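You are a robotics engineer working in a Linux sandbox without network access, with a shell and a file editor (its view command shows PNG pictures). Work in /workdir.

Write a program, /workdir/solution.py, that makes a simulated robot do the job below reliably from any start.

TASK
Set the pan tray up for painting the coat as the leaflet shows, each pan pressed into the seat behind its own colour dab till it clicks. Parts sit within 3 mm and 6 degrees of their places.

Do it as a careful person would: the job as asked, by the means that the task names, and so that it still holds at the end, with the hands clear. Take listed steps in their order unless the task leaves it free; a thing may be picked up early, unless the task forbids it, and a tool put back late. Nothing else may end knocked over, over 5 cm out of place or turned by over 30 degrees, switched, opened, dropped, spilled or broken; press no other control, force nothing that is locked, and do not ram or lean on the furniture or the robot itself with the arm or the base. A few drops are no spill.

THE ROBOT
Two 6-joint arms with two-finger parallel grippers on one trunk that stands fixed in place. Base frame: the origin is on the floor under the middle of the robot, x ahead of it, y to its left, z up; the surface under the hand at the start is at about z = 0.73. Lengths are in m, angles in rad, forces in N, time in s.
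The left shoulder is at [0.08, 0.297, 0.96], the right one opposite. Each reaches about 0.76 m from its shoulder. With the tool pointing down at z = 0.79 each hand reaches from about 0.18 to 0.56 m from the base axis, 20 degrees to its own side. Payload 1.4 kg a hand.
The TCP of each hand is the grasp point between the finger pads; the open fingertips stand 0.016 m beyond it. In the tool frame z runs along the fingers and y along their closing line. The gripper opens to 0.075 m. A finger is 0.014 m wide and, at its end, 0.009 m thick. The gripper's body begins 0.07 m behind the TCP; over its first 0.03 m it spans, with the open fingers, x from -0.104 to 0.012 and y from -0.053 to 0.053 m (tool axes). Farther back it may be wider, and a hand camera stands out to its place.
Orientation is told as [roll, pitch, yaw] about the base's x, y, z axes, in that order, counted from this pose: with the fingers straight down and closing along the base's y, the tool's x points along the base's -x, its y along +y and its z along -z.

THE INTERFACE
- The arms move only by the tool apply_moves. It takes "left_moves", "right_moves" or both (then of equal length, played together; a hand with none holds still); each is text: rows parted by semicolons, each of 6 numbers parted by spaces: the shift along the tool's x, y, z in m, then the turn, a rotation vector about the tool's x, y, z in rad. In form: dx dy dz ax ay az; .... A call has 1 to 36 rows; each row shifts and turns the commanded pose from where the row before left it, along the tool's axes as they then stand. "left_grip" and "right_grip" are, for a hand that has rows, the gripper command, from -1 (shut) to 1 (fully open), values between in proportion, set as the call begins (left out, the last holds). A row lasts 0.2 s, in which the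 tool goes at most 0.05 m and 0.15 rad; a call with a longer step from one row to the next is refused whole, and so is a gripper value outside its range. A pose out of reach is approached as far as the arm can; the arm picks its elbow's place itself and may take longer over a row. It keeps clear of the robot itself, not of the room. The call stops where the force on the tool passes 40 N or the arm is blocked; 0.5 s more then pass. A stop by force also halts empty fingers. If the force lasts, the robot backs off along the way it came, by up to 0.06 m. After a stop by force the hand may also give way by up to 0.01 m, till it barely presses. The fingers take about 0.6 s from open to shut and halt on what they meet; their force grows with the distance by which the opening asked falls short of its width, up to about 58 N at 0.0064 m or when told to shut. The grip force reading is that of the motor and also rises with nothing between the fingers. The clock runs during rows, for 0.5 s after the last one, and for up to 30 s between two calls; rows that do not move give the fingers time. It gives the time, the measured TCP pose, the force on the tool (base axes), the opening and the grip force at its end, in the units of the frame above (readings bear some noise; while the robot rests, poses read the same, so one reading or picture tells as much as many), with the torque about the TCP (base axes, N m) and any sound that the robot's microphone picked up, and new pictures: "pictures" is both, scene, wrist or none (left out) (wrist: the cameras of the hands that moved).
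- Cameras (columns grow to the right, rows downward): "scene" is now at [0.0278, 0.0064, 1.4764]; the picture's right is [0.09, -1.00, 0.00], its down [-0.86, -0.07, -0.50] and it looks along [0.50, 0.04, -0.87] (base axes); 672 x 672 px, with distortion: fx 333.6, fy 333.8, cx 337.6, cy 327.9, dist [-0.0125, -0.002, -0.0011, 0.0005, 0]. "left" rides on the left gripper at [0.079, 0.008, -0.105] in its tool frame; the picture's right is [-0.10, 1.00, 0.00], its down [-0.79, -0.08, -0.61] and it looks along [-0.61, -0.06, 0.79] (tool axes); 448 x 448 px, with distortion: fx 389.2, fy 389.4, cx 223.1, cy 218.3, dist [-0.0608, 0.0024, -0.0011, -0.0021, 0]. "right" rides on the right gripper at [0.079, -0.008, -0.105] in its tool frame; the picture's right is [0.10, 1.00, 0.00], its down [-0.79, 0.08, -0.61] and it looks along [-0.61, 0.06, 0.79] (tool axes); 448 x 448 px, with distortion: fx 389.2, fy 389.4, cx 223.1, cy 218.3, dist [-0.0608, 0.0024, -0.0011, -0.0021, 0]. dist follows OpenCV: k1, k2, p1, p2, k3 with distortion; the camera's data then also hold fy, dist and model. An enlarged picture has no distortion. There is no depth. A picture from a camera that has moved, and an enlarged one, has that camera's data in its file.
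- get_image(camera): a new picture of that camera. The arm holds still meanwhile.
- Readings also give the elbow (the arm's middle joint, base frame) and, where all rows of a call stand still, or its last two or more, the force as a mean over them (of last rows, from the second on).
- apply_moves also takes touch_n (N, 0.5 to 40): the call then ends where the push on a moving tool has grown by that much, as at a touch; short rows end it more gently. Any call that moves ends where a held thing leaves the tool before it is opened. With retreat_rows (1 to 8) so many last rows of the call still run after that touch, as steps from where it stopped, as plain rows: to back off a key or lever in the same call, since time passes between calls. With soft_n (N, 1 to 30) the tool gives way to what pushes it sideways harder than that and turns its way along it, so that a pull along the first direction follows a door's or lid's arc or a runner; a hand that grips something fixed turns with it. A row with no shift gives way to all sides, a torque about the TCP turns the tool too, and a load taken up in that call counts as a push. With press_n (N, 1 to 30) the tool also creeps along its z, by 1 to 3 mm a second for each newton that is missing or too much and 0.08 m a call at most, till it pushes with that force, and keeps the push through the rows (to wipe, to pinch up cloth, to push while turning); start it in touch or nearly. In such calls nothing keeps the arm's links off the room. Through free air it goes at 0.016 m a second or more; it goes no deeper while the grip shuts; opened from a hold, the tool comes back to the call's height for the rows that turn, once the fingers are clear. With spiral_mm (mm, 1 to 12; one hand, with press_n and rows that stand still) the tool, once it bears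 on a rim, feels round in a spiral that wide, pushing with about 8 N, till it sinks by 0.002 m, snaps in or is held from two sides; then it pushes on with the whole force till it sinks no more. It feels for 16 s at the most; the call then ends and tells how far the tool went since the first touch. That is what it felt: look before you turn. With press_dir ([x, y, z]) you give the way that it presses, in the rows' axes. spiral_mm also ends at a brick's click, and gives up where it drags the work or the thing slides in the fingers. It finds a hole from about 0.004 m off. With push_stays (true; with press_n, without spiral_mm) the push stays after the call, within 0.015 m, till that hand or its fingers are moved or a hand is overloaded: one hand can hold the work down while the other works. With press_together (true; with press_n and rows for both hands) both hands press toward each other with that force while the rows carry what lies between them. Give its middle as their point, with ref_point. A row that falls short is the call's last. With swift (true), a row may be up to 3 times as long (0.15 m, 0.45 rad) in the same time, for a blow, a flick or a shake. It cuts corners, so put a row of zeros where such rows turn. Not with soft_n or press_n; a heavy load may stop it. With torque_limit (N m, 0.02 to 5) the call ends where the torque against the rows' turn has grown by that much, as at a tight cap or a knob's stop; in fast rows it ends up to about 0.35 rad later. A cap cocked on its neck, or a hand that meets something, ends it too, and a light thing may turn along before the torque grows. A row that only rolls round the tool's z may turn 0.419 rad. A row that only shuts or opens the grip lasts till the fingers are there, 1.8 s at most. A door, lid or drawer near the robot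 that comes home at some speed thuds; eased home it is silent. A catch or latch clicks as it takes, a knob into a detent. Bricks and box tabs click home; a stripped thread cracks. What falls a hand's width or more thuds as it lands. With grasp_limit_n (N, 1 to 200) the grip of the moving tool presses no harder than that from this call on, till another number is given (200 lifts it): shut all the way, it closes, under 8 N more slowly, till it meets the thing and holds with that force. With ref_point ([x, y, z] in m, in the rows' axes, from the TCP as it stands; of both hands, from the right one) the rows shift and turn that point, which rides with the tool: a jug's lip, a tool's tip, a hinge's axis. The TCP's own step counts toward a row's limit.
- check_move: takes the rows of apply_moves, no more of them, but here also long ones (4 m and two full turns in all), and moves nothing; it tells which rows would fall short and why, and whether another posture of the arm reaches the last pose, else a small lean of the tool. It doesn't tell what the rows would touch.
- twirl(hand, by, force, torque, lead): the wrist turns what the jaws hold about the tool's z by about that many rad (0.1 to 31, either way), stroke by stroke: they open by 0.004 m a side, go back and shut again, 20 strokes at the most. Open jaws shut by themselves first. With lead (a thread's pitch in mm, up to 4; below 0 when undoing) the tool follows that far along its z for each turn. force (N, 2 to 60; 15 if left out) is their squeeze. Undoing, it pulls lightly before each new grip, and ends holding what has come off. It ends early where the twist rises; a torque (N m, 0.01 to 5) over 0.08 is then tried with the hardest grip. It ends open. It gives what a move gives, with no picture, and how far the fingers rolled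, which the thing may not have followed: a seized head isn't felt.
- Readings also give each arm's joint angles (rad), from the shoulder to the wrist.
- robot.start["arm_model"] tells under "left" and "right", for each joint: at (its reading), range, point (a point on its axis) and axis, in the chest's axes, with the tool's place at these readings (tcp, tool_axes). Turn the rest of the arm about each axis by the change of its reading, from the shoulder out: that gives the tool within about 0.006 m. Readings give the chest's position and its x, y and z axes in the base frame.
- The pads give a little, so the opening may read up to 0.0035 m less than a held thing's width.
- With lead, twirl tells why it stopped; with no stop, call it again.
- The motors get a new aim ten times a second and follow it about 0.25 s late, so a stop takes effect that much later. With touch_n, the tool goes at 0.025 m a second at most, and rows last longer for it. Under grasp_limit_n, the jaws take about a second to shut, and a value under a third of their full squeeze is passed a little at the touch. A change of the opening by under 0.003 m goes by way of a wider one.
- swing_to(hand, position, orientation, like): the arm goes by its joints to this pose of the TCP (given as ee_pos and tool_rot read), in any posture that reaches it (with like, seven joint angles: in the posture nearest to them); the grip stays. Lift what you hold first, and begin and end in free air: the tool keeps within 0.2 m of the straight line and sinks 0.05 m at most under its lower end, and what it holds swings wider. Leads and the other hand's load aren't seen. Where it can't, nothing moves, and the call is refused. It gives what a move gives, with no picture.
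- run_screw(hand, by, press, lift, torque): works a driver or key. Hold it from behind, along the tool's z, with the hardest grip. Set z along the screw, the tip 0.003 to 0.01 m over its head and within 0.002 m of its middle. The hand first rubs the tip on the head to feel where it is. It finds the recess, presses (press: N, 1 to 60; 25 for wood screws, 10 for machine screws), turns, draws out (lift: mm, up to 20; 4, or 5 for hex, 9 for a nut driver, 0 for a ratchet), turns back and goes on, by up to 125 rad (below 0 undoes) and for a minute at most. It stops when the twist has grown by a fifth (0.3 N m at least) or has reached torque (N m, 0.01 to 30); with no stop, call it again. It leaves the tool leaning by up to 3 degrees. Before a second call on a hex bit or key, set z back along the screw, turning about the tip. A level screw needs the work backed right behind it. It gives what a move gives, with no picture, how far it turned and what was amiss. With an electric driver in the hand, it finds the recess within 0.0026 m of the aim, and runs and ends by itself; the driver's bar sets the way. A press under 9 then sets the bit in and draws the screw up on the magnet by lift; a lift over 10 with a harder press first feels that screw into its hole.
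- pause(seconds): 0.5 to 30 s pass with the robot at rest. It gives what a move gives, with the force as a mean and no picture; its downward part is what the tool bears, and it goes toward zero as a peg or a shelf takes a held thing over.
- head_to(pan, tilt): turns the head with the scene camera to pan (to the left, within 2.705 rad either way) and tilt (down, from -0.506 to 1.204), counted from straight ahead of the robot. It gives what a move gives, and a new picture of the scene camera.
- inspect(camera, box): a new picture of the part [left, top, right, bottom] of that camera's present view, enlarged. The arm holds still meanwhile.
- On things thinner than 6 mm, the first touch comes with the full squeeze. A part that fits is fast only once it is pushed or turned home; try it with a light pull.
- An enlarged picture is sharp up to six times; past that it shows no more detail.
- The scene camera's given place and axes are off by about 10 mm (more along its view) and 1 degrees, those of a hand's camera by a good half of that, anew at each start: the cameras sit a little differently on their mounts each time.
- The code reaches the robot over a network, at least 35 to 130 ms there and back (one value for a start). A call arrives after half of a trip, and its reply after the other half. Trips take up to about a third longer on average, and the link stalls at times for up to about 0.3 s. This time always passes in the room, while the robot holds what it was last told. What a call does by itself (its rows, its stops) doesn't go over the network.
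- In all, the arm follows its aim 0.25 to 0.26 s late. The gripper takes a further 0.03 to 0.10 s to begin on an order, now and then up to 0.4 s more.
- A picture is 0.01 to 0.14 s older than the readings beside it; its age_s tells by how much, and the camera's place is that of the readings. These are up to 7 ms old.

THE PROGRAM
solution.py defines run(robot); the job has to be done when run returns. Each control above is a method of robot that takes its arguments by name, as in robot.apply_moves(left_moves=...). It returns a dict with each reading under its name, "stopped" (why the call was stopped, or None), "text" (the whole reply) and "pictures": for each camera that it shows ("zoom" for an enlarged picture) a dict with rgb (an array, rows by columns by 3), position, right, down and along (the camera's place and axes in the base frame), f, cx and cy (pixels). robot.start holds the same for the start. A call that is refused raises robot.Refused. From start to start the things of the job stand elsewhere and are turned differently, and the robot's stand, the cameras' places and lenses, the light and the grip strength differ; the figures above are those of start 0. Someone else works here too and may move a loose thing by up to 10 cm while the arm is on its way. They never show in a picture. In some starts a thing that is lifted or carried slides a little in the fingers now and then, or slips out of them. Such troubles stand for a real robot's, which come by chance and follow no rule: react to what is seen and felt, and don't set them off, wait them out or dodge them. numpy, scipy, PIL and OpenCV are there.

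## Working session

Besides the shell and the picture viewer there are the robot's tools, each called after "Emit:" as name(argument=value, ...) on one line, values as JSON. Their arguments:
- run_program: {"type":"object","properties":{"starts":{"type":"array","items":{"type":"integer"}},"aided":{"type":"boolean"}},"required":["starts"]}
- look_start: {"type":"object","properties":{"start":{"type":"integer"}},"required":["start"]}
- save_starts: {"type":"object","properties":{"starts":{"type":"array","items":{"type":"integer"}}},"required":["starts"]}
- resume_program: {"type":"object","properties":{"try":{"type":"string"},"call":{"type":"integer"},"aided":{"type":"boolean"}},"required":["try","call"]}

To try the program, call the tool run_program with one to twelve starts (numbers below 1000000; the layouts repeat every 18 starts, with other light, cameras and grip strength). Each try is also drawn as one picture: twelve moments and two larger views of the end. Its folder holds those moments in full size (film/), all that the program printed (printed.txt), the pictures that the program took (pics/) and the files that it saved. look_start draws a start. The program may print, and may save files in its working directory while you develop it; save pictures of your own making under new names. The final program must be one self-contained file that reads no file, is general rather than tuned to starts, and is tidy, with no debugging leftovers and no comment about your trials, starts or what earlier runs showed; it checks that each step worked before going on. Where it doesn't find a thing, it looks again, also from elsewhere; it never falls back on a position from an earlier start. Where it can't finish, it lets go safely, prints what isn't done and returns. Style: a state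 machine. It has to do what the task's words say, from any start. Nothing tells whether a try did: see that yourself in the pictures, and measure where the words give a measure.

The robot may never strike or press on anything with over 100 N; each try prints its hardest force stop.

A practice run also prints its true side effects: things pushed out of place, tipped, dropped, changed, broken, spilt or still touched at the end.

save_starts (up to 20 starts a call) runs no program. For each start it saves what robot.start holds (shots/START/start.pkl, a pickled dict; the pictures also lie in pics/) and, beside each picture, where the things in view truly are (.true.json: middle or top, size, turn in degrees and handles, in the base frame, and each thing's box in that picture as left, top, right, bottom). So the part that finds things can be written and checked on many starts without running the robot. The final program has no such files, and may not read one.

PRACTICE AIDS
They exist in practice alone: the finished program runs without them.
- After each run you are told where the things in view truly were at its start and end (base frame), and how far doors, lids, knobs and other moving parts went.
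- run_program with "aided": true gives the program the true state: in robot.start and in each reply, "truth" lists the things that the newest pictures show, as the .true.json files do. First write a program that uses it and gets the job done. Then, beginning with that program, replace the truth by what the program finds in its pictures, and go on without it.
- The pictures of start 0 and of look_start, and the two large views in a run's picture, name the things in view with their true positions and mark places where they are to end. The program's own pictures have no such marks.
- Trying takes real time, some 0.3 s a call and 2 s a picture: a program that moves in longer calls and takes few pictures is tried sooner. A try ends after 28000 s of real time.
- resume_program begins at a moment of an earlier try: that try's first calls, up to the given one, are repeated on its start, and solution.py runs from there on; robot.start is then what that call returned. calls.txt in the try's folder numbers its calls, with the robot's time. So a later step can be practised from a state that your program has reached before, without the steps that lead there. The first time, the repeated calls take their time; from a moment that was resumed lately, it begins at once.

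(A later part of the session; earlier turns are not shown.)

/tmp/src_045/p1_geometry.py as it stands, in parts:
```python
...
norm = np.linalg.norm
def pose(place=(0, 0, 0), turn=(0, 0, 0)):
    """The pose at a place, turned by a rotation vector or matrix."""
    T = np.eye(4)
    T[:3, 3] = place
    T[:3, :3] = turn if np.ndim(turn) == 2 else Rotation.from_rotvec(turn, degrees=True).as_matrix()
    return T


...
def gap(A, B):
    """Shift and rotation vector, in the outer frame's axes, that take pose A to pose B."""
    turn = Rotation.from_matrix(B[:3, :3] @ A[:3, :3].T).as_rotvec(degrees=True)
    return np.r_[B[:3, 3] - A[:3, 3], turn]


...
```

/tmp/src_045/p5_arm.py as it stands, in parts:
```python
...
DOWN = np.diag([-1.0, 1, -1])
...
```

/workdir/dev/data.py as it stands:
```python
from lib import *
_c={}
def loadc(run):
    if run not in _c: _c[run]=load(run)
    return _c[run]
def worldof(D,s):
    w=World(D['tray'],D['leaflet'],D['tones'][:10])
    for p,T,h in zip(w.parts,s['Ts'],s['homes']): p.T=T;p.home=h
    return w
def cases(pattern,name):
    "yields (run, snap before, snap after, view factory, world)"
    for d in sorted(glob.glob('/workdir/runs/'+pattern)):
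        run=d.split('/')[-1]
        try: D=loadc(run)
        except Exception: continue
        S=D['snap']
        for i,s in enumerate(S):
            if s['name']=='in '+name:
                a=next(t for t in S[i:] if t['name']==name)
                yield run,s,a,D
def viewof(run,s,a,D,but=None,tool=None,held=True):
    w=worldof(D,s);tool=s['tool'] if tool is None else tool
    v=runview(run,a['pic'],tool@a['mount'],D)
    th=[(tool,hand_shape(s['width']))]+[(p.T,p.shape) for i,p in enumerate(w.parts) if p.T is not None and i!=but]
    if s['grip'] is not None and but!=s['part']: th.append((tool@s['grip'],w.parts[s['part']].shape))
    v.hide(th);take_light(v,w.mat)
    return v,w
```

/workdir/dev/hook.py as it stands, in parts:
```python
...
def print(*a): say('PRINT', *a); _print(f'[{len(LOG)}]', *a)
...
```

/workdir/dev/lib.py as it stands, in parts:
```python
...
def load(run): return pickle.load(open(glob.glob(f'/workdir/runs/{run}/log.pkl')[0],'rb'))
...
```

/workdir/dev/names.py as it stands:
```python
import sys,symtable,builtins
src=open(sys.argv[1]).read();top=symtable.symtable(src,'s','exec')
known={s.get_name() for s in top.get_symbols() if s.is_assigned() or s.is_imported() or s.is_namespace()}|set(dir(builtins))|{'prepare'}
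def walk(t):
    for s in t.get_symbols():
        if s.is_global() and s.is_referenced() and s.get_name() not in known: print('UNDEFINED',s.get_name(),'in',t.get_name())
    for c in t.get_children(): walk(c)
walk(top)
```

View /tmp/a.jpg

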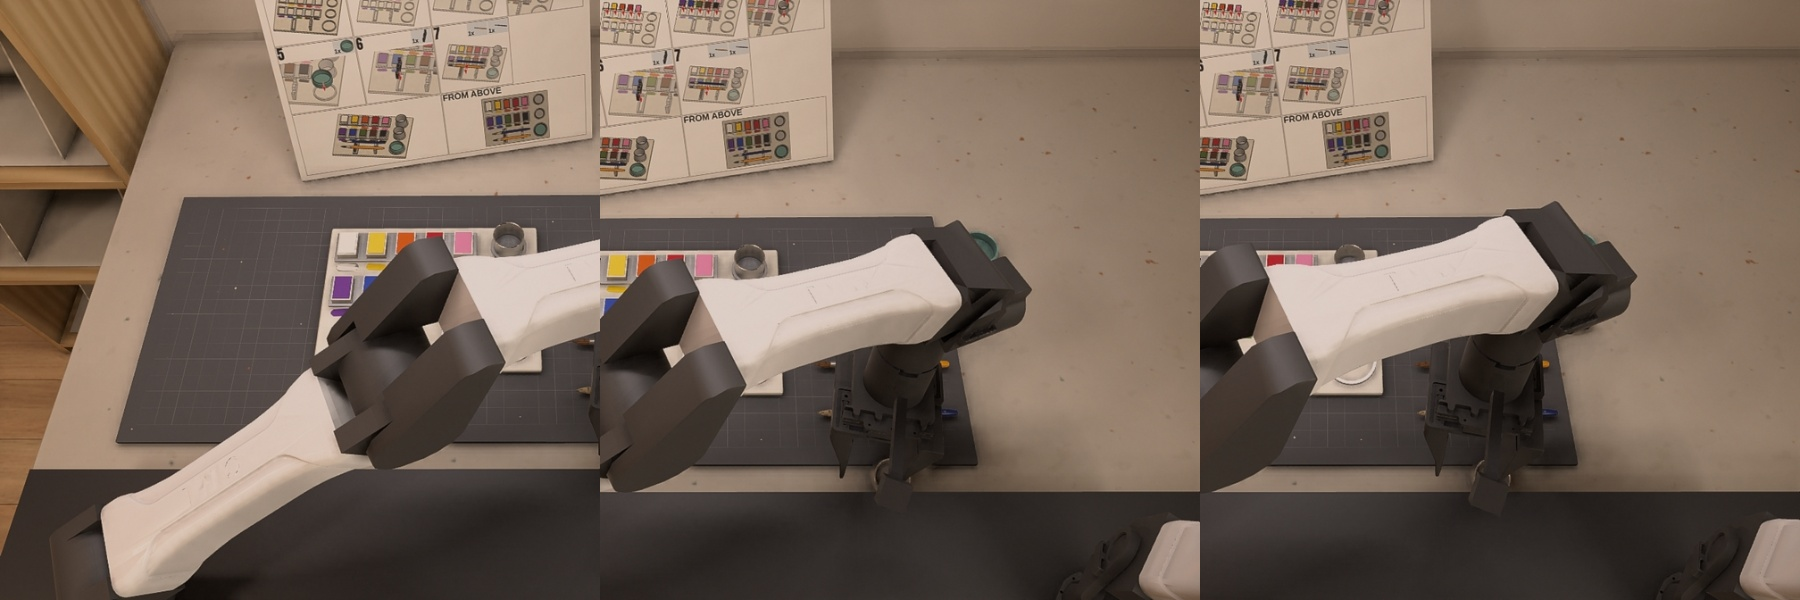

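```bash
cd /workdir/dev; python3 - <<'EOF'
from data import *
D=load('042_start151')
for i in (68,69,70): print(i+1,D['log'][i][2]['time_s'],len(D['log'][i][1]['left_moves'].split(';')))
print(D['log'][69][2]['text']); print([k for k in D['log'][69][2]])
# calls that ended far from their command without a stop
import collections
n=0
for d in sorted(glob.glob('/workdir/runs/04[346]_*')+glob.glob('/workdir/runs/03[69]_*')):
    run=d.split('/')[-1];D=load(run);prev=None
    for i,(name,k,r) in enumerate(D['log']):
        if name=='apply_moves' and prev is not None:
            arm='left' if 'left_moves' in k else 'right'
            rd=lambda r:pose(1000*np.array(r[arm+'_ee_pos']),Rotation.from_euler('xyz',r[arm+'_tool_rot']).as_matrix()@DOWN)
            T=rd(prev);rows=np.array([list(map(float,x.split())) for x in k[arm+'_moves'].split(';')])
            for x in rows: T=T@pose(1000*x[:3],np.degrees(x[3:]))
            m=norm(gap(T,rd(r))[:3]);n+=1
            if m>14 : print(run,i+1,arm,len(rows),f"dt {r['time_s']-prev['time_s']:.1f} miss {m:.0f} turn {norm(gap(T,rd(r))[3:]):.0f}",rd(r)[:3,3].round(0),r.get('stopped'))
        if 'left_ee_pos' in r: prev=r
print(n)
EOF
```

```text
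69 196.3 1
70 198.3 10
71 199.3 2
time_s: 198.3
left_ee_pos: [0.2446, 0.1344, 0.8236]
left_tool_rot: [0.005, 0.63, -1.843]
left_contact_force: [1.1, -1.7, -0.2]
left_ft_torque: [0.09, 0.02, 0.01]
left_width: 0.0363
left_finger_force: 56.8
left_joint angles: [1.107, 0.651, 0.0, 1.915, 1.068, 1.983, -0.634]
left_elbow: [0.139, 0.1378, 1.1705]
left hand out of reach, approached as far as the arm can: row 6 (row 6: the arm would meet the robot's body; short by 0.01 m and 0.0 rad)
right_ee_pos: [0.2091, -0.4317, 0.9851]
right_tool_rot: [0.014, -0.047, 0.017]
right_contact_force: [0.7, 0.2, -0.2]
right_ft_torque: [0.03, -0.02, 0.0]
right_width: 0.0495
right_finger_force: 0.0
right_joint angles: [-0.623, -0.176, 0.0, 1.957, 1.332, 1.531, -0.641]
right_elbow: [0.0398, -0.2862, 1.2185]
left joints allow a turn about the tool's z of: [0.0, -2.793]
chest position: [0.0, -0.0001, 0.96]
chest axes: [[1.0, 0.0, 0.0], [0.0, 1.0, 0.0], [0.0, 0.0, 1.0]]
head pan, tilt: [0.002, 1.049]
['stopped', 'text', 'time_s', 'left_ee_pos', 'left_tool_rot', 'left_contact_force', 'left_ft_torque', 'left_width', 'left_finger_force', 'left_joint angles', 'left_elbow', 'left hand out of reach, approached as far as the arm can', 'right_ee_pos', 'right_tool_rot', 'right_contact_force', 'right_ft_torque', 'right_width', 'right_finger_force', 'right_joint angles', 'right_elbow', "left joints allow a turn about the tool's z of", 'chest position', 'chest axes', 'head pan, tilt', 'truth', 'pictures']
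036_start136 38 left 7 dt 2.0 miss 17 turn 2 [561.  80. 798.] None
036_start136 97 left 3 dt 3.0 miss 16 turn 1 [561.   1. 783.] None
036_start136 176 right 3 dt 2.9 miss 18 turn 2 [564. -22. 777.] None
036_start136 227 left 4 dt 1.4 miss 19 turn 2 [569.   5. 788.] None
036_start136 270 right 3 dt 1.3 miss 15 turn 2 [356. -62. 767.] None
036_start136 301 right 6 dt 1.8 miss 15 turn 1 [566. -67. 796.] None
036_start136 472 right 6 dt 1.8 miss 14 turn 0 [505. -62. 801.] None
036_start137 40 left 6 dt 1.8 miss 15 turn 1 [607. 134. 800.] None
036_start137 73 left 3 dt 2.2 miss 14 turn 1 [609.  97. 778.] None
036_start137 78 left 4 dt 3.4 miss 15 turn 2 [621.  95. 822.] None
036_start137 113 left 7 dt 1.9 miss 16 turn 1 [607.  56. 802.] None
036_start137 139 left 6 dt 1.8 miss 14 turn 1 [604.  21. 802.] None
036_start137 176 left 6 dt 1.8 miss 18 turn 1 [603. -18. 800.] None
036_start137 311 left 3 dt 3.8 miss 16 turn 1 [544.  20. 777.] None
036_start137 313 left 6 dt 1.8 miss 14 turn 1 [544.  21. 800.] None
036_start137 381 left 3 dt 1.2 miss 17 turn 1 [554.  20. 786.] None
036_start137 382 left 6 dt 1.8 miss 19 turn 2 [551.  21. 804.] None
036_start139 8 right 27 dt 39.6 miss 15 turn 1 [367.  33. 841.] None
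036_start139 41 left 3 dt 2.2 miss 16 turn 1 [468. 187. 777.] None
036_start139 248 left 35 dt 9.4 miss 43 turn 18 [484. 347. 929.] None
036_start140 368 right 6 dt 1.8 miss 15 turn 1 [515. -14. 802.] None
036_start141 41 left 3 dt 3.1 miss 19 turn 3 [613. 135. 776.] None
036_start141 120 left 7 dt 2.0 miss 18 turn 1 [607.  60. 795.] None
036_start141 146 left 6 dt 1.8 miss 16 turn 1 [604.  23. 792.] None
036_start141 213 right 4 dt 1.9 miss 16 turn 2 [615.   1. 826.] None
036_start141 240 left 4 dt 1.3 miss 20 turn 2 [620.  25. 781.] None
036_start141 241 left 6 dt 1.8 miss 15 turn 1 [619.  28. 802.] None
036_start141 435 left 3 dt 3.0 miss 17 turn 2 [552.  65. 769.] None
036_start141 457 left 4 dt 1.4 miss 21 turn 3 [553.  55. 775.] None
036_start141 520 left 3 dt 3.3 miss 15 turn 0 [548.  26. 772.] None
036_start141 627 left 4 dt 1.4 miss 20 turn 1 [557.  26. 782.] None
036_start141 633 right 3 dt 2.0 miss 14 turn 2 [ 710. -328.  791.] None
036_start141 642 right 4 dt 1.3 miss 15 turn 1 [ 712. -327.  772.] None
036_start141 742 right 4 dt 1.3 miss 14 turn 1 [ 609. -208.  782.] None
036_start142 118 left 3 dt 1.6 miss 15 turn 0 [516.  12. 773.] None
036_start142 190 right 6 dt 1.8 miss 16 turn 0 [511. -24. 794.] None
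036_start142 205 left 5 dt 2.5 miss 19 turn 3 [513.  17. 788.] None
036_start142 218 left 4 dt 1.4 miss 17 turn 1 [524.  10. 785.] None
036_start142 569 right 6 dt 1.8 miss 14 turn 1 [383.  35. 802.] None
036_start143 189 right 3 dt 2.0 miss 15 turn 1 [520. -54. 785.] None
036_start143 344 left 3 dt 2.4 miss 14 turn 0 [454. -27. 778.] None
036_start143 395 left 6 dt 1.8 miss 16 turn 2 [452. -22. 797.] None
036_start144 194 left 3 dt 1.3 miss 17 turn 1 [520.  29. 780.] None
036_start144 195 left 6 dt 1.8 miss 14 turn 1 [519.  30. 802.] None
036_start144 367 right 4 dt 1.4 miss 16 turn 1 [ 697. -298.  764.] None
036_start145 128 left 3 dt 2.6 miss 14 turn 1 [610.  66. 764.] None
036_start145 169 left 3 dt 3.4 miss 17 turn 3 [610.  26. 771.] None
036_start145 219 left 6 dt 1.8 miss 16 turn 1 [607.  31. 789.] None
036_start145 297 right 5 dt 4.2 miss 18 turn 3 [609. -15. 780.] None
036_start145 351 right 3 dt 3.4 miss 18 turn 3 [612.  -9. 776.] None
036_start145 373 right 6 dt 1.8 miss 14 turn 1 [606. -12. 796.] None
036_start145 507 left 3 dt 3.1 miss 15 turn 1 [549.  31. 767.] None
036_start145 509 left 6 dt 1.8 miss 16 turn 1 [547.  31. 786.] None
036_start145 583 right 3 dt 3.5 miss 15 turn 2 [552. -12. 777.] None
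036_start145 611 right 3 dt 1.2 miss 14 turn 1 [548. -12. 773.] None
036_start145 633 right 4 dt 1.6 miss 17 turn 1 [ 724. -328.  767.] None
036_start145 809 right 3 dt 1.3 miss 15 turn 2 [488.  83. 778.] None
036_start145 858 right 6 dt 1.8 miss 16 turn 2 [498.  51. 800.] None
036_start146 258 left 3 dt 2.4 miss 14 turn 1 [504. 129. 771.] None
036_start146 295 left 6 dt 1.8 miss 14 turn 1 [501.  90. 797.] None
036_start146 376 right 4 dt 1.4 miss 14 turn 1 [ 605. -200.  772.] None
036_start146 437 right 4 dt 1.5 miss 16 turn 2 [ 712. -171.  759.] None
036_start147 95 left 7 dt 2.0 miss 15 turn 1 [610. 115. 793.] None
036_start147 125 left 6 dt 1.9 miss 17 turn 1 [606.  78. 789.] None
036_start147 156 left 6 dt 1.8 miss 16 turn 1 [608.  40. 792.] None
036_start147 299 right 4 dt 1.4 miss 16 turn 2 [ 620. -120.  775.] None
036_start147 322 right 6 dt 1.8 miss 15 turn 0 [609. -18. 805.] None
036_start147 530 right 6 dt 1.8 miss 15 turn 2 [494. 106. 803.] None
039_start148 72 left 6 dt 1.8 miss 18 turn 2 [605.  51. 793.] None
039_start148 102 left 6 dt 1.8 miss 15 turn 2 [608.  13. 793.] None
039_start148 173 right 4 dt 3.7 miss 15 turn 1 [619. -22. 812.] None
039_start148 199 left 3 dt 1.3 miss 19 turn 1 [618.  14. 779.] None
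039_start148 271 right 6 dt 1.9 miss 18 turn 2 [615. -65. 793.] None
039_start148 292 right 4 dt 1.5 miss 20 turn 2 [618. -24. 776.] None
039_start148 293 right 6 dt 1.8 miss 15 turn 1 [616. -25. 797.] None
039_start148 492 right 6 dt 1.9 miss 14 turn 1 [ 613. -120.  799.] None
039_start149 62 left 6 dt 1.7 miss 14 turn 1 [608. 150. 790.] None
039_start149 123 left 6 dt 1.8 miss 18 turn 1 [606.  77. 788.] None
039_start149 156 left 6 dt 1.7 miss 14 turn 1 [607.  41. 790.] None
039_start149 237 left 6 dt 1.8 miss 16 turn 0 [546. 116. 790.] None
039_start149 295 left 6 dt 1.8 miss 15 turn 1 [547.  78. 793.] None
039_start150 38 left 6 dt 1.8 miss 17 turn 1 [562. 190. 792.] None
039_start150 93 left 6 dt 1.9 miss 15 turn 1 [560. 118. 790.] None
039_start150 151 left 6 dt 1.9 miss 15 turn 1 [561.  44. 788.] None
039_start150 187 left 3 dt 1.6 miss 15 turn 1 [502. 189. 774.] None
039_start150 304 left 3 dt 1.7 miss 16 turn 0 [500.  81. 768.] None
039_start150 355 right 4 dt 1.4 miss 14 turn 1 [ 596. -122.  769.] None
039_start151 39 left 6 dt 1.8 miss 15 turn 1 [465. 136. 796.] None
039_start151 463 right 6 dt 1.8 miss 15 turn 1 [335.  91. 799.] None
039_start152 66 left 6 dt 1.8 miss 15 turn 1 [513.  54. 792.] None
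039_start152 155 right 6 dt 1.7 miss 15 turn 1 [521. -26. 800.] None
039_start152 177 left 4 dt 1.5 miss 17 turn 2 [523.  16. 780.] None
039_start152 238 right 3 dt 3.5 miss 14 turn 1 [517. -62. 775.] None
039_start154 42 left 3 dt 2.0 miss 17 turn 2 [565.  79. 784.] None
039_start154 236 right 6 dt 1.7 miss 18 turn 1 [557. -61. 795.] None
039_start154 249 right 6 dt 1.8 miss 15 turn 1 [565. -59. 802.] None
039_start154 270 right 4 dt 1.3 miss 18 turn 1 [567. -19. 783.] None
039_start154 271 right 6 dt 1.7 miss 18 turn 1 [566. -19. 802.] None
039_start154 347 left 3 dt 3.9 miss 15 turn 1 [503.  12. 782.] None
039_start154 397 left 3 dt 2.6 miss 17 turn 2 [499. -34. 781.] None
039_start154 634 right 4 dt 1.4 miss 20 turn 2 [ 731. -350.  762.] None
039_start155 67 left 6 dt 1.7 miss 15 turn 1 [604.  98. 801.] None
039_start155 98 left 3 dt 3.5 miss 18 turn 2 [610.  55. 783.] None
039_start155 262 left 3 dt 3.2 miss 18 turn 2 [611.  59. 782.] None
039_start155 395 left 3 dt 3.3 miss 17 turn 2 [551.  93. 779.] None
039_start155 419 left 7 dt 1.9 miss 18 turn 1 [544.  93. 798.] None
039_start155 515 left 7 dt 2.0 miss 14 turn 1 [543. -18. 807.] None
039_start155 546 left 3 dt 1.2 miss 18 turn 1 [553.  20. 786.] None
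039_start155 547 left 6 dt 1.8 miss 18 turn 1 [549.  22. 805.] None
039_start156 212 left 3 dt 1.6 miss 15 turn 1 [355. 137. 777.] None
039_start157 8 right 28 dt 38.9 miss 15 turn 1 [355.  42. 841.] None
039_start157 180 left 3 dt 3.0 miss 15 turn 1 [406. 187. 777.] None
039_start157 251 left 35 dt 9.9 miss 39 turn 16 [481. 352. 928.] None
039_start158 90 left 6 dt 1.7 miss 14 turn 2 [512. 163. 794.] None
039_start158 120 left 3 dt 3.8 miss 17 turn 1 [519. 120. 776.] None
039_start158 242 left 7 dt 1.9 miss 20 turn 2 [514. 126. 792.] None
039_start158 309 left 4 dt 1.7 miss 14 turn 2 [530.  82. 810.] None
039_start158 327 left 4 dt 1.3 miss 19 turn 1 [524.  86. 776.] None
039_start158 328 left 6 dt 1.8 miss 14 turn 1 [523.  87. 798.] None
039_start158 464 left 3 dt 2.3 miss 15 turn 1 [454.  48. 776.] None
039_start159 38 left 7 dt 2.0 miss 16 turn 1 [609. 136. 797.] None
039_start159 65 left 6 dt 1.7 miss 17 turn 0 [606.  99. 792.] None
039_start159 93 left 6 dt 1.8 miss 18 turn 2 [607.  62. 793.] None
039_start159 121 left 6 dt 1.7 miss 16 turn 1 [608.  26. 794.] None
039_start159 194 right 6 dt 1.8 miss 15 turn 1 [606.  -3. 803.] None
039_start159 207 right 6 dt 1.8 miss 16 turn 1 [611.  -4. 810.] None
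039_start159 262 left 6 dt 1.8 miss 15 turn 1 [551. 100. 795.] None
039_start159 291 left 3 dt 3.0 miss 14 turn 1 [553.  62. 772.] None
039_start159 340 left 7 dt 2.0 miss 15 turn 1 [548.  27. 799.] None
039_start159 369 left 6 dt 1.8 miss 14 turn 1 [544. -12. 794.] None
043_start134 114 right 3 dt 1.1 miss 14 turn 3 [303. -10. 764.] None
043_start134 231 right 3 dt 1.2 miss 16 turn 1 [ 279. -189.  774.] None
043_start134 247 left 4 dt 1.3 miss 15 turn 2 [ 273. -186.  756.] None
043_start134 281 left 4 dt 1.4 miss 19 turn 2 [304.  87. 785.] None
043_start151 93 left 4 dt 1.4 miss 17 turn 1 [ 492. -171.  782.] None
043_start151 97 left 11 dt 2.7 miss 38 turn 0 [246. 137. 814.] None
043_start151 138 right 4 dt 1.4 miss 16 turn 1 [ 516. -200.  785.] None
043_start152 67 right 34 dt 2.8 miss 293 turn 98 [295. -26. 873.] None
044_start160 148 right 6 dt 1.8 miss 14 turn 1 [512. -23. 797.] None
044_start160 268 left 3 dt 2.9 miss 17 turn 2 [463.  48. 786.] None
044_start160 313 left 3 dt 3.9 miss 15 turn 1 [462.  15. 782.] None
044_start161 76 left 3 dt 3.4 miss 14 turn 1 [521.  50. 777.] None
044_start161 383 left 3 dt 1.2 miss 19 turn 0 [455.  83. 779.] None
044_start163 120 left 6 dt 1.8 miss 17 turn 1 [608.  66. 786.] None
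044_start163 165 left 3 dt 2.1 miss 18 turn 1 [614.  30. 771.] None
044_start163 371 left 6 dt 1.8 miss 16 turn 1 [546.  32. 787.] None
044_start164 46 left 3 dt 1.5 miss 15 turn 1 [568. 234. 773.] None
044_start164 95 left 3 dt 1.5 miss 14 turn 1 [568. 195. 775.] None
044_start164 188 left 3 dt 1.5 miss 14 turn 2 [564.  84. 778.] None
044_start165 8 right 26 dt 41.5 miss 14 turn 1 [406. -11. 838.] None
044_start165 40 left 6 dt 1.7 miss 15 turn 1 [607. 189. 793.] None
044_start165 67 left 6 dt 1.8 miss 15 turn 2 [609. 151. 793.] None
044_start165 98 left 6 dt 1.7 miss 16 turn 1 [606. 113. 791.] None
044_start165 126 left 6 dt 1.8 miss 18 turn 1 [608.  83. 788.] None
044_start165 155 left 3 dt 2.8 miss 16 turn 2 [610.  38. 772.] None
044_start165 185 left 7 dt 1.9 miss 21 turn 1 [607.  42. 787.] None
044_start165 267 left 6 dt 1.7 miss 15 turn 1 [546. 114. 792.] None
044_start165 326 right 4 dt 1.3 miss 15 turn 2 [ 619. -122.  774.] None
044_start165 328 right 7 dt 2.5 miss 15 turn 2 [614. -20. 812.] None
044_start165 362 right 4 dt 1.4 miss 16 turn 1 [ 686. -250.  777.] None
044_start166 62 left 6 dt 1.8 miss 15 turn 0 [606.  51. 790.] None
044_start166 65 left 4 dt 2.3 miss 16 turn 2 [618.  47. 815.] None
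044_start166 74 left 5 dt 1.6 miss 15 turn 2 [613.  54. 795.] None
044_start166 95 left 4 dt 1.4 miss 22 turn 2 [618.  86. 778.] None
044_start166 195 right 6 dt 1.8 miss 17 turn 1 [609. -26. 787.] None
044_start166 256 right 4 dt 2.7 miss 15 turn 2 [620. -60. 810.] None
044_start166 283 right 4 dt 1.4 miss 19 turn 2 [621. -25. 777.] None
044_start166 284 right 6 dt 1.8 miss 14 turn 1 [622. -25. 800.] None
044_start166 315 left 3 dt 2.5 miss 16 turn 1 [551.  86. 775.] None
044_start166 497 left 4 dt 1.4 miss 21 turn 2 [552. -24. 779.] None
044_start166 540 right 3 dt 1.2 miss 15 turn 1 [ 682. -316.  761.] None
044_start167 136 left 6 dt 1.8 miss 17 turn 1 [614.  81. 794.] None
044_start167 169 left 3 dt 3.1 miss 15 turn 1 [607.  40. 766.] None
044_start167 171 left 6 dt 1.8 miss 15 turn 1 [607.  40. 788.] None
044_start167 174 left 4 dt 3.2 miss 15 turn 2 [619.  39. 812.] None
044_start167 315 left 6 dt 1.8 miss 16 turn 1 [547.  77. 790.] None
044_start167 345 left 6 dt 1.7 miss 15 turn 1 [544.  42. 789.] None
044_start167 450 right 6 dt 1.8 miss 15 turn 1 [556. -21. 796.] None
044_start167 460 right 4 dt 1.4 miss 14 turn 1 [ 573. -117.  765.] None
044_start168 183 left 3 dt 1.5 miss 15 turn 1 [503. 188. 776.] None
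044_start168 265 left 3 dt 2.5 miss 16 turn 0 [507. 118. 777.] None
044_start169 117 left 3 dt 3.5 miss 16 turn 0 [466.  22. 781.] None
044_start169 272 left 3 dt 2.5 miss 14 turn 0 [400.  23. 771.] None
044_start170 149 right 3 dt 2.3 miss 14 turn 1 [516. -24. 775.] None
044_start170 165 right 6 dt 1.8 miss 14 turn 2 [511. -26. 795.] None
044_start170 194 left 4 dt 1.4 miss 17 turn 1 [519.  16. 779.] None
044_start170 282 right 3 dt 1.2 miss 19 turn 0 [523. -27. 780.] None
044_start170 337 left 3 dt 1.7 miss 16 turn 1 [455.  53. 778.] None
044_start170 387 left 3 dt 3.2 miss 16 turn 2 [455.  19. 777.] None
044_start170 532 right 6 dt 1.8 miss 16 turn 1 [455. -68. 798.] None
044_start170 664 right 6 dt 1.8 miss 15 turn 1 [389.  30. 800.] None
044_start171 175 left 3 dt 1.5 miss 15 turn 1 [456. 187. 777.] None
044_start171 258 left 3 dt 1.6 miss 17 turn 2 [455. 117. 777.] None
046_start172 43 left 3 dt 2.2 miss 14 turn 1 [564.  78. 782.] None
046_start172 126 left 3 dt 2.5 miss 16 turn 2 [561.   2. 784.] None
046_start172 148 left 6 dt 1.8 miss 14 turn 1 [556.   5. 802.] None
046_start172 179 left 4 dt 1.3 miss 19 turn 1 [568.  44. 788.] None
046_start172 269 left 3 dt 1.1 miss 19 turn 1 [568.   6. 788.] None
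046_start172 270 left 6 dt 1.9 miss 14 turn 1 [566.   8. 810.] None
046_start172 341 right 3 dt 3.6 miss 18 turn 3 [565. -58. 775.] None
046_start172 351 right 5 dt 4.2 miss 19 turn 4 [566. -59. 784.] None
046_start175 222 left 35 dt 8.6 miss 28 turn 11 [483. 362. 930.] None
25409
```

```bash
cd /workdir; ls; wc -l src/*.py; cat build.sh; ls runs 2>/dev/null | tail -5
```

```text
__pycache__
build.sh
dev
pics
runs
shots
solution.py
src
start0
  224 src/p1_geometry.py
  122 src/p2_shapes.py
  269 src/p3_vision.py
  337 src/p4_world.py
  249 src/p5_arm.py
  187 src/p6_plan.py
  531 src/p7_job.py
 1919 total
#!/bin/bash
# build.sh [final | extra-file]
cd /workdir
if [ "$1" = final ]; then cat src/p*.py > solution.py; else cat src/p*.py dev/hook.py $1 > solution.py; fi
OMP_NUM_THREADS=1 python3 solution.py && python3 dev/names.py solution.py && wc -l solution.py
045_start181
045_start182
045_start183
046_start172
046_start175
```

```bash
cd /workdir; cat src/p5*.py
```

```text
# ---------------------------------------------------------------------------------- the arms

SHOULDER, WRIST, LONGEST = np.array([60.0, 300, 960]), np.array([-44, 0, -166.3]), 508.0
CAMERA = np.array([79.0, 8, -105])
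# A finger widens in steps: its place along the tool's z, how far back it reaches along x, and its thickness.
FINGER = [(16, -7, 9), (10, -9, 9), (4.3, -31.5, 10), (-3, -31.5, 10), (-10.7, -45, 17), (-18, -45, 18),
          (-25, -59, 20), (-40, -73, 24), (-55, -87, 29)]
DOWN = np.diag([-1.0, 1, -1])
OPEN = 75.0
STILL = "0 0 0 0 0 0"


class Trouble(Exception):
    """A step did not work."""


def posture(side, T):
    """For a tool pose, or a stack: the arm's swing, its wrist's place out and up, and the wrist's angles."""
    x, y, z = np.moveaxis(T[..., :3, :3], -2, 0)
    wrist = T[..., :3, 3] + T[..., :3, :3] @ WRIST - SHOULDER * (1, side, 1)
    swing = np.arctan2(wrist[..., 1:2], wrist[..., :1])
    ahead, aside = np.cos(swing) * x + np.sin(swing) * y, np.cos(swing) * y - np.sin(swing) * x
    pitch = np.arctan2(ahead[..., 2:], z[..., 2:]) % (2 * np.pi)
    first = np.cos(pitch) * ahead - np.sin(pitch) * z
    return np.concatenate([swing, norm(wrist[..., :2], axis=-1, keepdims=True) - 20 - 74 * np.sin(pitch),
                           wrist[..., 2:] - 74 * np.cos(pitch), pitch, -np.arcsin(aside[..., 2:].clip(-1, 1)),
                           np.arctan2(-first[..., 1:2], first[..., :1])], -1)


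def tools_in(side, postures):
    """The tool poses of a stack of postures."""
    swing, out, up, pitch, yaw, roll = postures.T
    radius = out + 20 + 74 * np.sin(pitch)
    T = np.tile(np.eye(4), (len(postures), 1, 1))
    T[:, :3, :3] = (Rotation.from_euler("ZYX", np.c_[swing, pitch, yaw])
                    * Rotation.from_rotvec(np.outer(roll, Z))).as_matrix()
    T[:, :3, 3] = (np.c_[radius * np.cos(swing), radius * np.sin(swing), up + 74 * np.cos(pitch)]
                   + SHOULDER * (1, side, 1) - T[:, :3, :3] @ WRIST)
    return T


def slack(postures):
    """How far postures are from the arm's nearest limit, in degrees or, for its stretch, in mm."""
    swing, out, up, pitch, yaw, roll = np.moveaxis(postures, -1, 0)
    stretch = np.hypot(out, up)
    bend = np.arccos(((stretch ** 2 - 264 ** 2 - 252.2 ** 2) / (2 * 264 * 252.2)).clip(-1, 1))
    shoulder = np.arctan2(out, up) - np.arctan2(252.2 * np.sin(bend), 264 + 252.2 * np.cos(bend))
    elbow = bend + 0.24
    left = [1.9 - abs(swing), 1.5 + shoulder, 3.0 - elbow, 1.53 - abs(pitch - shoulder - elbow),
            1.53 - abs(yaw), 2.05 - abs(roll)]
    return np.minimum(np.degrees(np.min(left, axis=0)), LONGEST - stretch)


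def hand_cloud(opening):
    """Points over the hand in the tool frame, each with the room that it asks for."""
    points = [(x, side * (opening / 2 + out), z, max(0, -z / 20)) for z, back, thick in FINGER for side in (1, -1)
              for out in (0, thick) for x in np.linspace(back, 7 if z > 10 else 8.5, int(3.5 - back / 12))]
    points += [(x, y, z, 9) for z, half in ((-72, 53), (-105, 70)) for y in np.linspace(-half, half, 7)
               for x in np.linspace(-102, 10, 6) if z > -100 or x in (-102, 10)]
    points += [(83, y, -110, 20) for y in (-8, 8)] + [(x, 0, -112, 22) for x in (30, 55)] + [(*WRIST, 50)]
    return np.array(points, float)


def clearance(obstacles, poses, cloud, enough):
    """For each of a stack of poses, how far the cloud that it carries stays from the obstacles, up to enough."""
    points = (poses[:, :3, :3] @ cloud[:, :3].T + poses[:, :3, 3:]).transpose(1, 2, 0).astype(np.float32)
    low, high = points.min(2) - cloud[:, 3] - enough, points.max(2) + cloud[:, 3] + enough
    least = np.full(len(poses), float(enough))
    for T, half, is_round in obstacles:
        extent = abs(T[:3, :3]) @ half
        near = ((low.T < T[:3, 3] + extent) & (high.T > T[:3, 3] - extent)).all(1)
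        if near.any():
            back = inv(T).astype(np.float32)
            local = abs(np.tensordot(back[:3, :3], points[:, near], 1) + back[:3, 3, None, None])
            if is_round:
                local[0], local[1] = np.hypot(local[0], local[1]), 0
            beyond = local - np.float32(half)[:, None, None]
            distance = np.sqrt((beyond.clip(0) ** 2).sum(0)) + beyond.max(0).clip(None, 0)
            least = np.minimum(least, (distance - cloud[near, 3:]).min(0))
    return least


class Arm:
    """One arm, with what its camera has taught about where the hand truly is."""

    def __init__(self, name, start, call):
        self.name, self.call = name, call
        self.side = 1 if name == "left" else -1
        self.fixes = []                     # (posture, shift and turn from the read wrist to the true one)
        self.clarity = 0.87                 # the share of the tray's edges that its camera makes out as a rule
        self.opening = OPEN                 # as last ordered
        self.lead = np.zeros(6)             # how far small moves have put the command ahead of the tool
        self.note(start)
        told = inv(self.read) @ View(start["pictures"][name]).told
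        self.mount = pose(CAMERA * (1, self.side, 1), told[:3, :3])
        self.rest = pose((220, 450 * self.side, 980), DOWN)

    def note(self, reply):
        turn = Rotation.from_euler("xyz", reply[self.name + "_tool_rot"]).as_matrix()
        self.read = pose(1000 * np.array(reply[self.name + "_ee_pos"]), turn @ DOWN)
        self.width = 1000 * reply[self.name + "_width"]
        self.reply = reply

    def apart(self, T):
        """How far the arm's posture at a pose, or at each of a stack, is from that of each fix."""
        here, known = (np.reshape(postures, (-1, 6)) / (1, 250, 250, 1, 1, 2)
                       for postures in (posture(self.side, T), [fix[0] for fix in self.fixes]))
        return cdist(here, known).reshape(T.shape[:-2] + (len(known),))

    def error(self, T):
        if not self.fixes:
            return np.zeros(6)
        weights = 1 / (self.apart(T) ** 2 + 0.02 ** 2) ** 2
        return weights / weights.sum(-1, keepdims=True) @ [fix[1] for fix in self.fixes]

    @property
    def tool(self):
        return self.true_for(self.read)

    def true_for(self, reading):
        return moved(reading @ pose(WRIST), self.error(reading)) @ pose(-WRIST)

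    def reading_for(self, T, rounds=3):
        reading = T
        for _ in range(rounds):
            reading = moved(T @ pose(WRIST), -self.error(reading)) @ pose(-WRIST)
        return reading

    def learn(self, tool):
        """Notes where the tool truly is now."""
        self.fixes = [fix for fix, apart in zip(self.fixes, self.apart(self.read)) if apart > 0.15]
        self.fixes.append((posture(self.side, self.read), gap(self.read @ pose(WRIST), tool @ pose(WRIST))))

    def leeway(self, tools):
        """How far true tool poses are from the arm's limits, and the camera from looking at the robot's plate."""
        tools = self.reading_for(tools, 1)
        return np.minimum(slack(posture(self.side, tools)), (tools @ self.mount)[..., 0, 3] - ROBOT_FRONT + 4)

    def within_reach(self, T):
        """A tool pose, drawn in so far that the elbow stays bent: a straight arm misreads its force."""
        swing, out, up = posture(self.side, self.reading_for(T))[:3]
        excess = max(out - np.sqrt((LONGEST + 2) ** 2 - up ** 2), 0)
        return pose(-excess * np.array([np.cos(swing), np.sin(swing), 0])) @ T

    def order(self, rows, opening=None, **orders):
        orders[self.name + "_moves"] = ";".join(rows)
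        if opening is not None:
            orders[self.name + "_grip"] = float(2 * min(opening / OPEN, 1) - 1)
            self.opening = opening
        self.note(self.call("apply_moves", **orders))
        return self.reply

    def rows_through(self, readings, stride):
        rows, here = [], self.read
        for there in readings:
            step = gap(pose(), inv(here) @ there)
            count = int(max(norm(step[:3]) / stride, norm(step[3:]) / 7)) + 1
            for k in range(count):
                shift = pose(turn=-step[3:] * k / count)[:3, :3] @ step[:3] / count
                rows.append(" ".join(f"{value:.6f}" for value in np.r_[shift / 1000, np.radians(step[3:] / count)]))
            here = there
        return rows

    def follow(self, path, stride=35, opening=None):
        """Takes the tool through a list of true poses."""
        rows = self.rows_through([self.reading_for(self.within_reach(T)) for T in path], stride)
        self.lead = np.zeros(6)
        for first in range(0, len(rows), 35):
            if self.order(rows[first:first + 35] + [STILL], opening)["stopped"]:
                raise Trouble(f"the {self.name} arm was stopped: {self.reply['stopped']}")
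            opening = None

    def nudge(self, by):
        """A small move. What the soft joints leave undone of it adds to the command's lead."""
        aim, lead = self.within_reach(moved(self.tool, by)), self.lead
        self.follow([aim], 10)
        self.lead = lead + gap(self.tool, aim)

    def relax(self, left):
        """Takes the command's lead back till so much is left, so that the hand bears on little."""
        lead = norm(self.lead[:3])
        if lead > left + 2:
            self.nudge((left / lead - 1) * self.lead)

    def lift(self, height):
        """Draws the hand straight up."""
        self.follow([moved(self.tool, np.r_[Z * height - self.lead[:3], -self.lead[3:]])], 8)

    def steer(self, T, across, upright):
        """Takes the tool to a nearby pose, mends what the joints' friction leaves undone, and tells if it got there."""
        for step in range(14):
            miss = gap(self.tool, T)
            if norm(miss[:2]) < across and abs(miss[2]) < upright and norm(miss[3:]) < 1.2:
                return True
            if norm(self.lead[:3]) > 18:
                break
            self.nudge(miss * (0.55 if norm(miss[:3]) < 5 else 0.9))
            across, upright = across + 0.03 * step, upright + 0.03 * step
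        return norm(gap(self.tool, T)[:3]) < 4

    def attain(self, T, across, upright):
        if not self.steer(T, across, upright):
            raise Trouble(f"the {self.name} hand does not get to its aim")

    def sink(self, T, lead, force):
        """Lowers the tool along the plumb line of a pose till something clicks or bears it."""
        for _ in range(30):
            bears = -self.lead[2] > lead or self.reply[self.name + "_contact_force"][2] > force
            if bears or "snap" in str(self.reply.get("heard")):
                return
            by = 0.55 * gap(self.tool, T)
            by[2] = -2.0 if self.lead[2] > -9 else -3.0
            self.nudge(by)

    def grip(self, opening):
        self.order([STILL], opening)

    def route(self, goal, obstacles, cloud, margin):
        """The lowest way that keeps a cloud of points clear, to a pose at or above a goal."""
        start, aim = self.read, self.reading_for(goal)
        ends = posture(self.side, np.array([start, aim]))
        turn = np.degrees(abs(ends[1] - ends[0])[[0, 3, 4, 5]].max())
        part = np.linspace(0, 1, int(max(norm(gap(start, aim)[:3]) / 22, turn / 6)) + 2)
        slope = start[2, 3] + part * (aim[2, 3] - start[2, 3])
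        best = None
        for lift, pull in itertools.product(range(0, 161, 8), (0, 60, -50, 130)):
            postures = np.linspace(*ends, len(part))
            postures[:, 1] -= pull * np.sin(np.pi * part)
            postures[:, 2] += np.maximum(slope, slope.min() + lift) - tools_in(self.side, postures)[:, 2, 3]
            postures[:, 1] = np.minimum(postures[:, 1], np.sqrt(LONGEST ** 2 - postures[:, 2] ** 2))
            path = np.array([self.true_for(T) for T in tools_in(self.side, postures)])
            room = min(clearance(obstacles, path, cloud, margin).min(), margin + 2 + 2 * slack(postures)[1:].min())
            if best is None or room > best[0] + 1:
                best = room, list(path)
            if room >= margin:
                break
        room, path = best
        if room < 0:
            raise Trouble(f"the {self.name} arm has no free way")
        lower = np.array([raised(goal, height) for height in np.linspace(path[-1][2, 3] - goal[2, 3], 0, 20)])
        clear = np.cumprod(clearance(obstacles, lower, cloud, margin) >= room).sum()
        return path + list(lower[1:clear][-1:])

    def see(self):
        """The hand camera's picture. It comes with a row at rest, whose reply also tells of a late sound."""
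        picture = self.order([STILL], pictures="wrist")["pictures"][self.name]
        return View(picture, self.tool @ self.mount)
```

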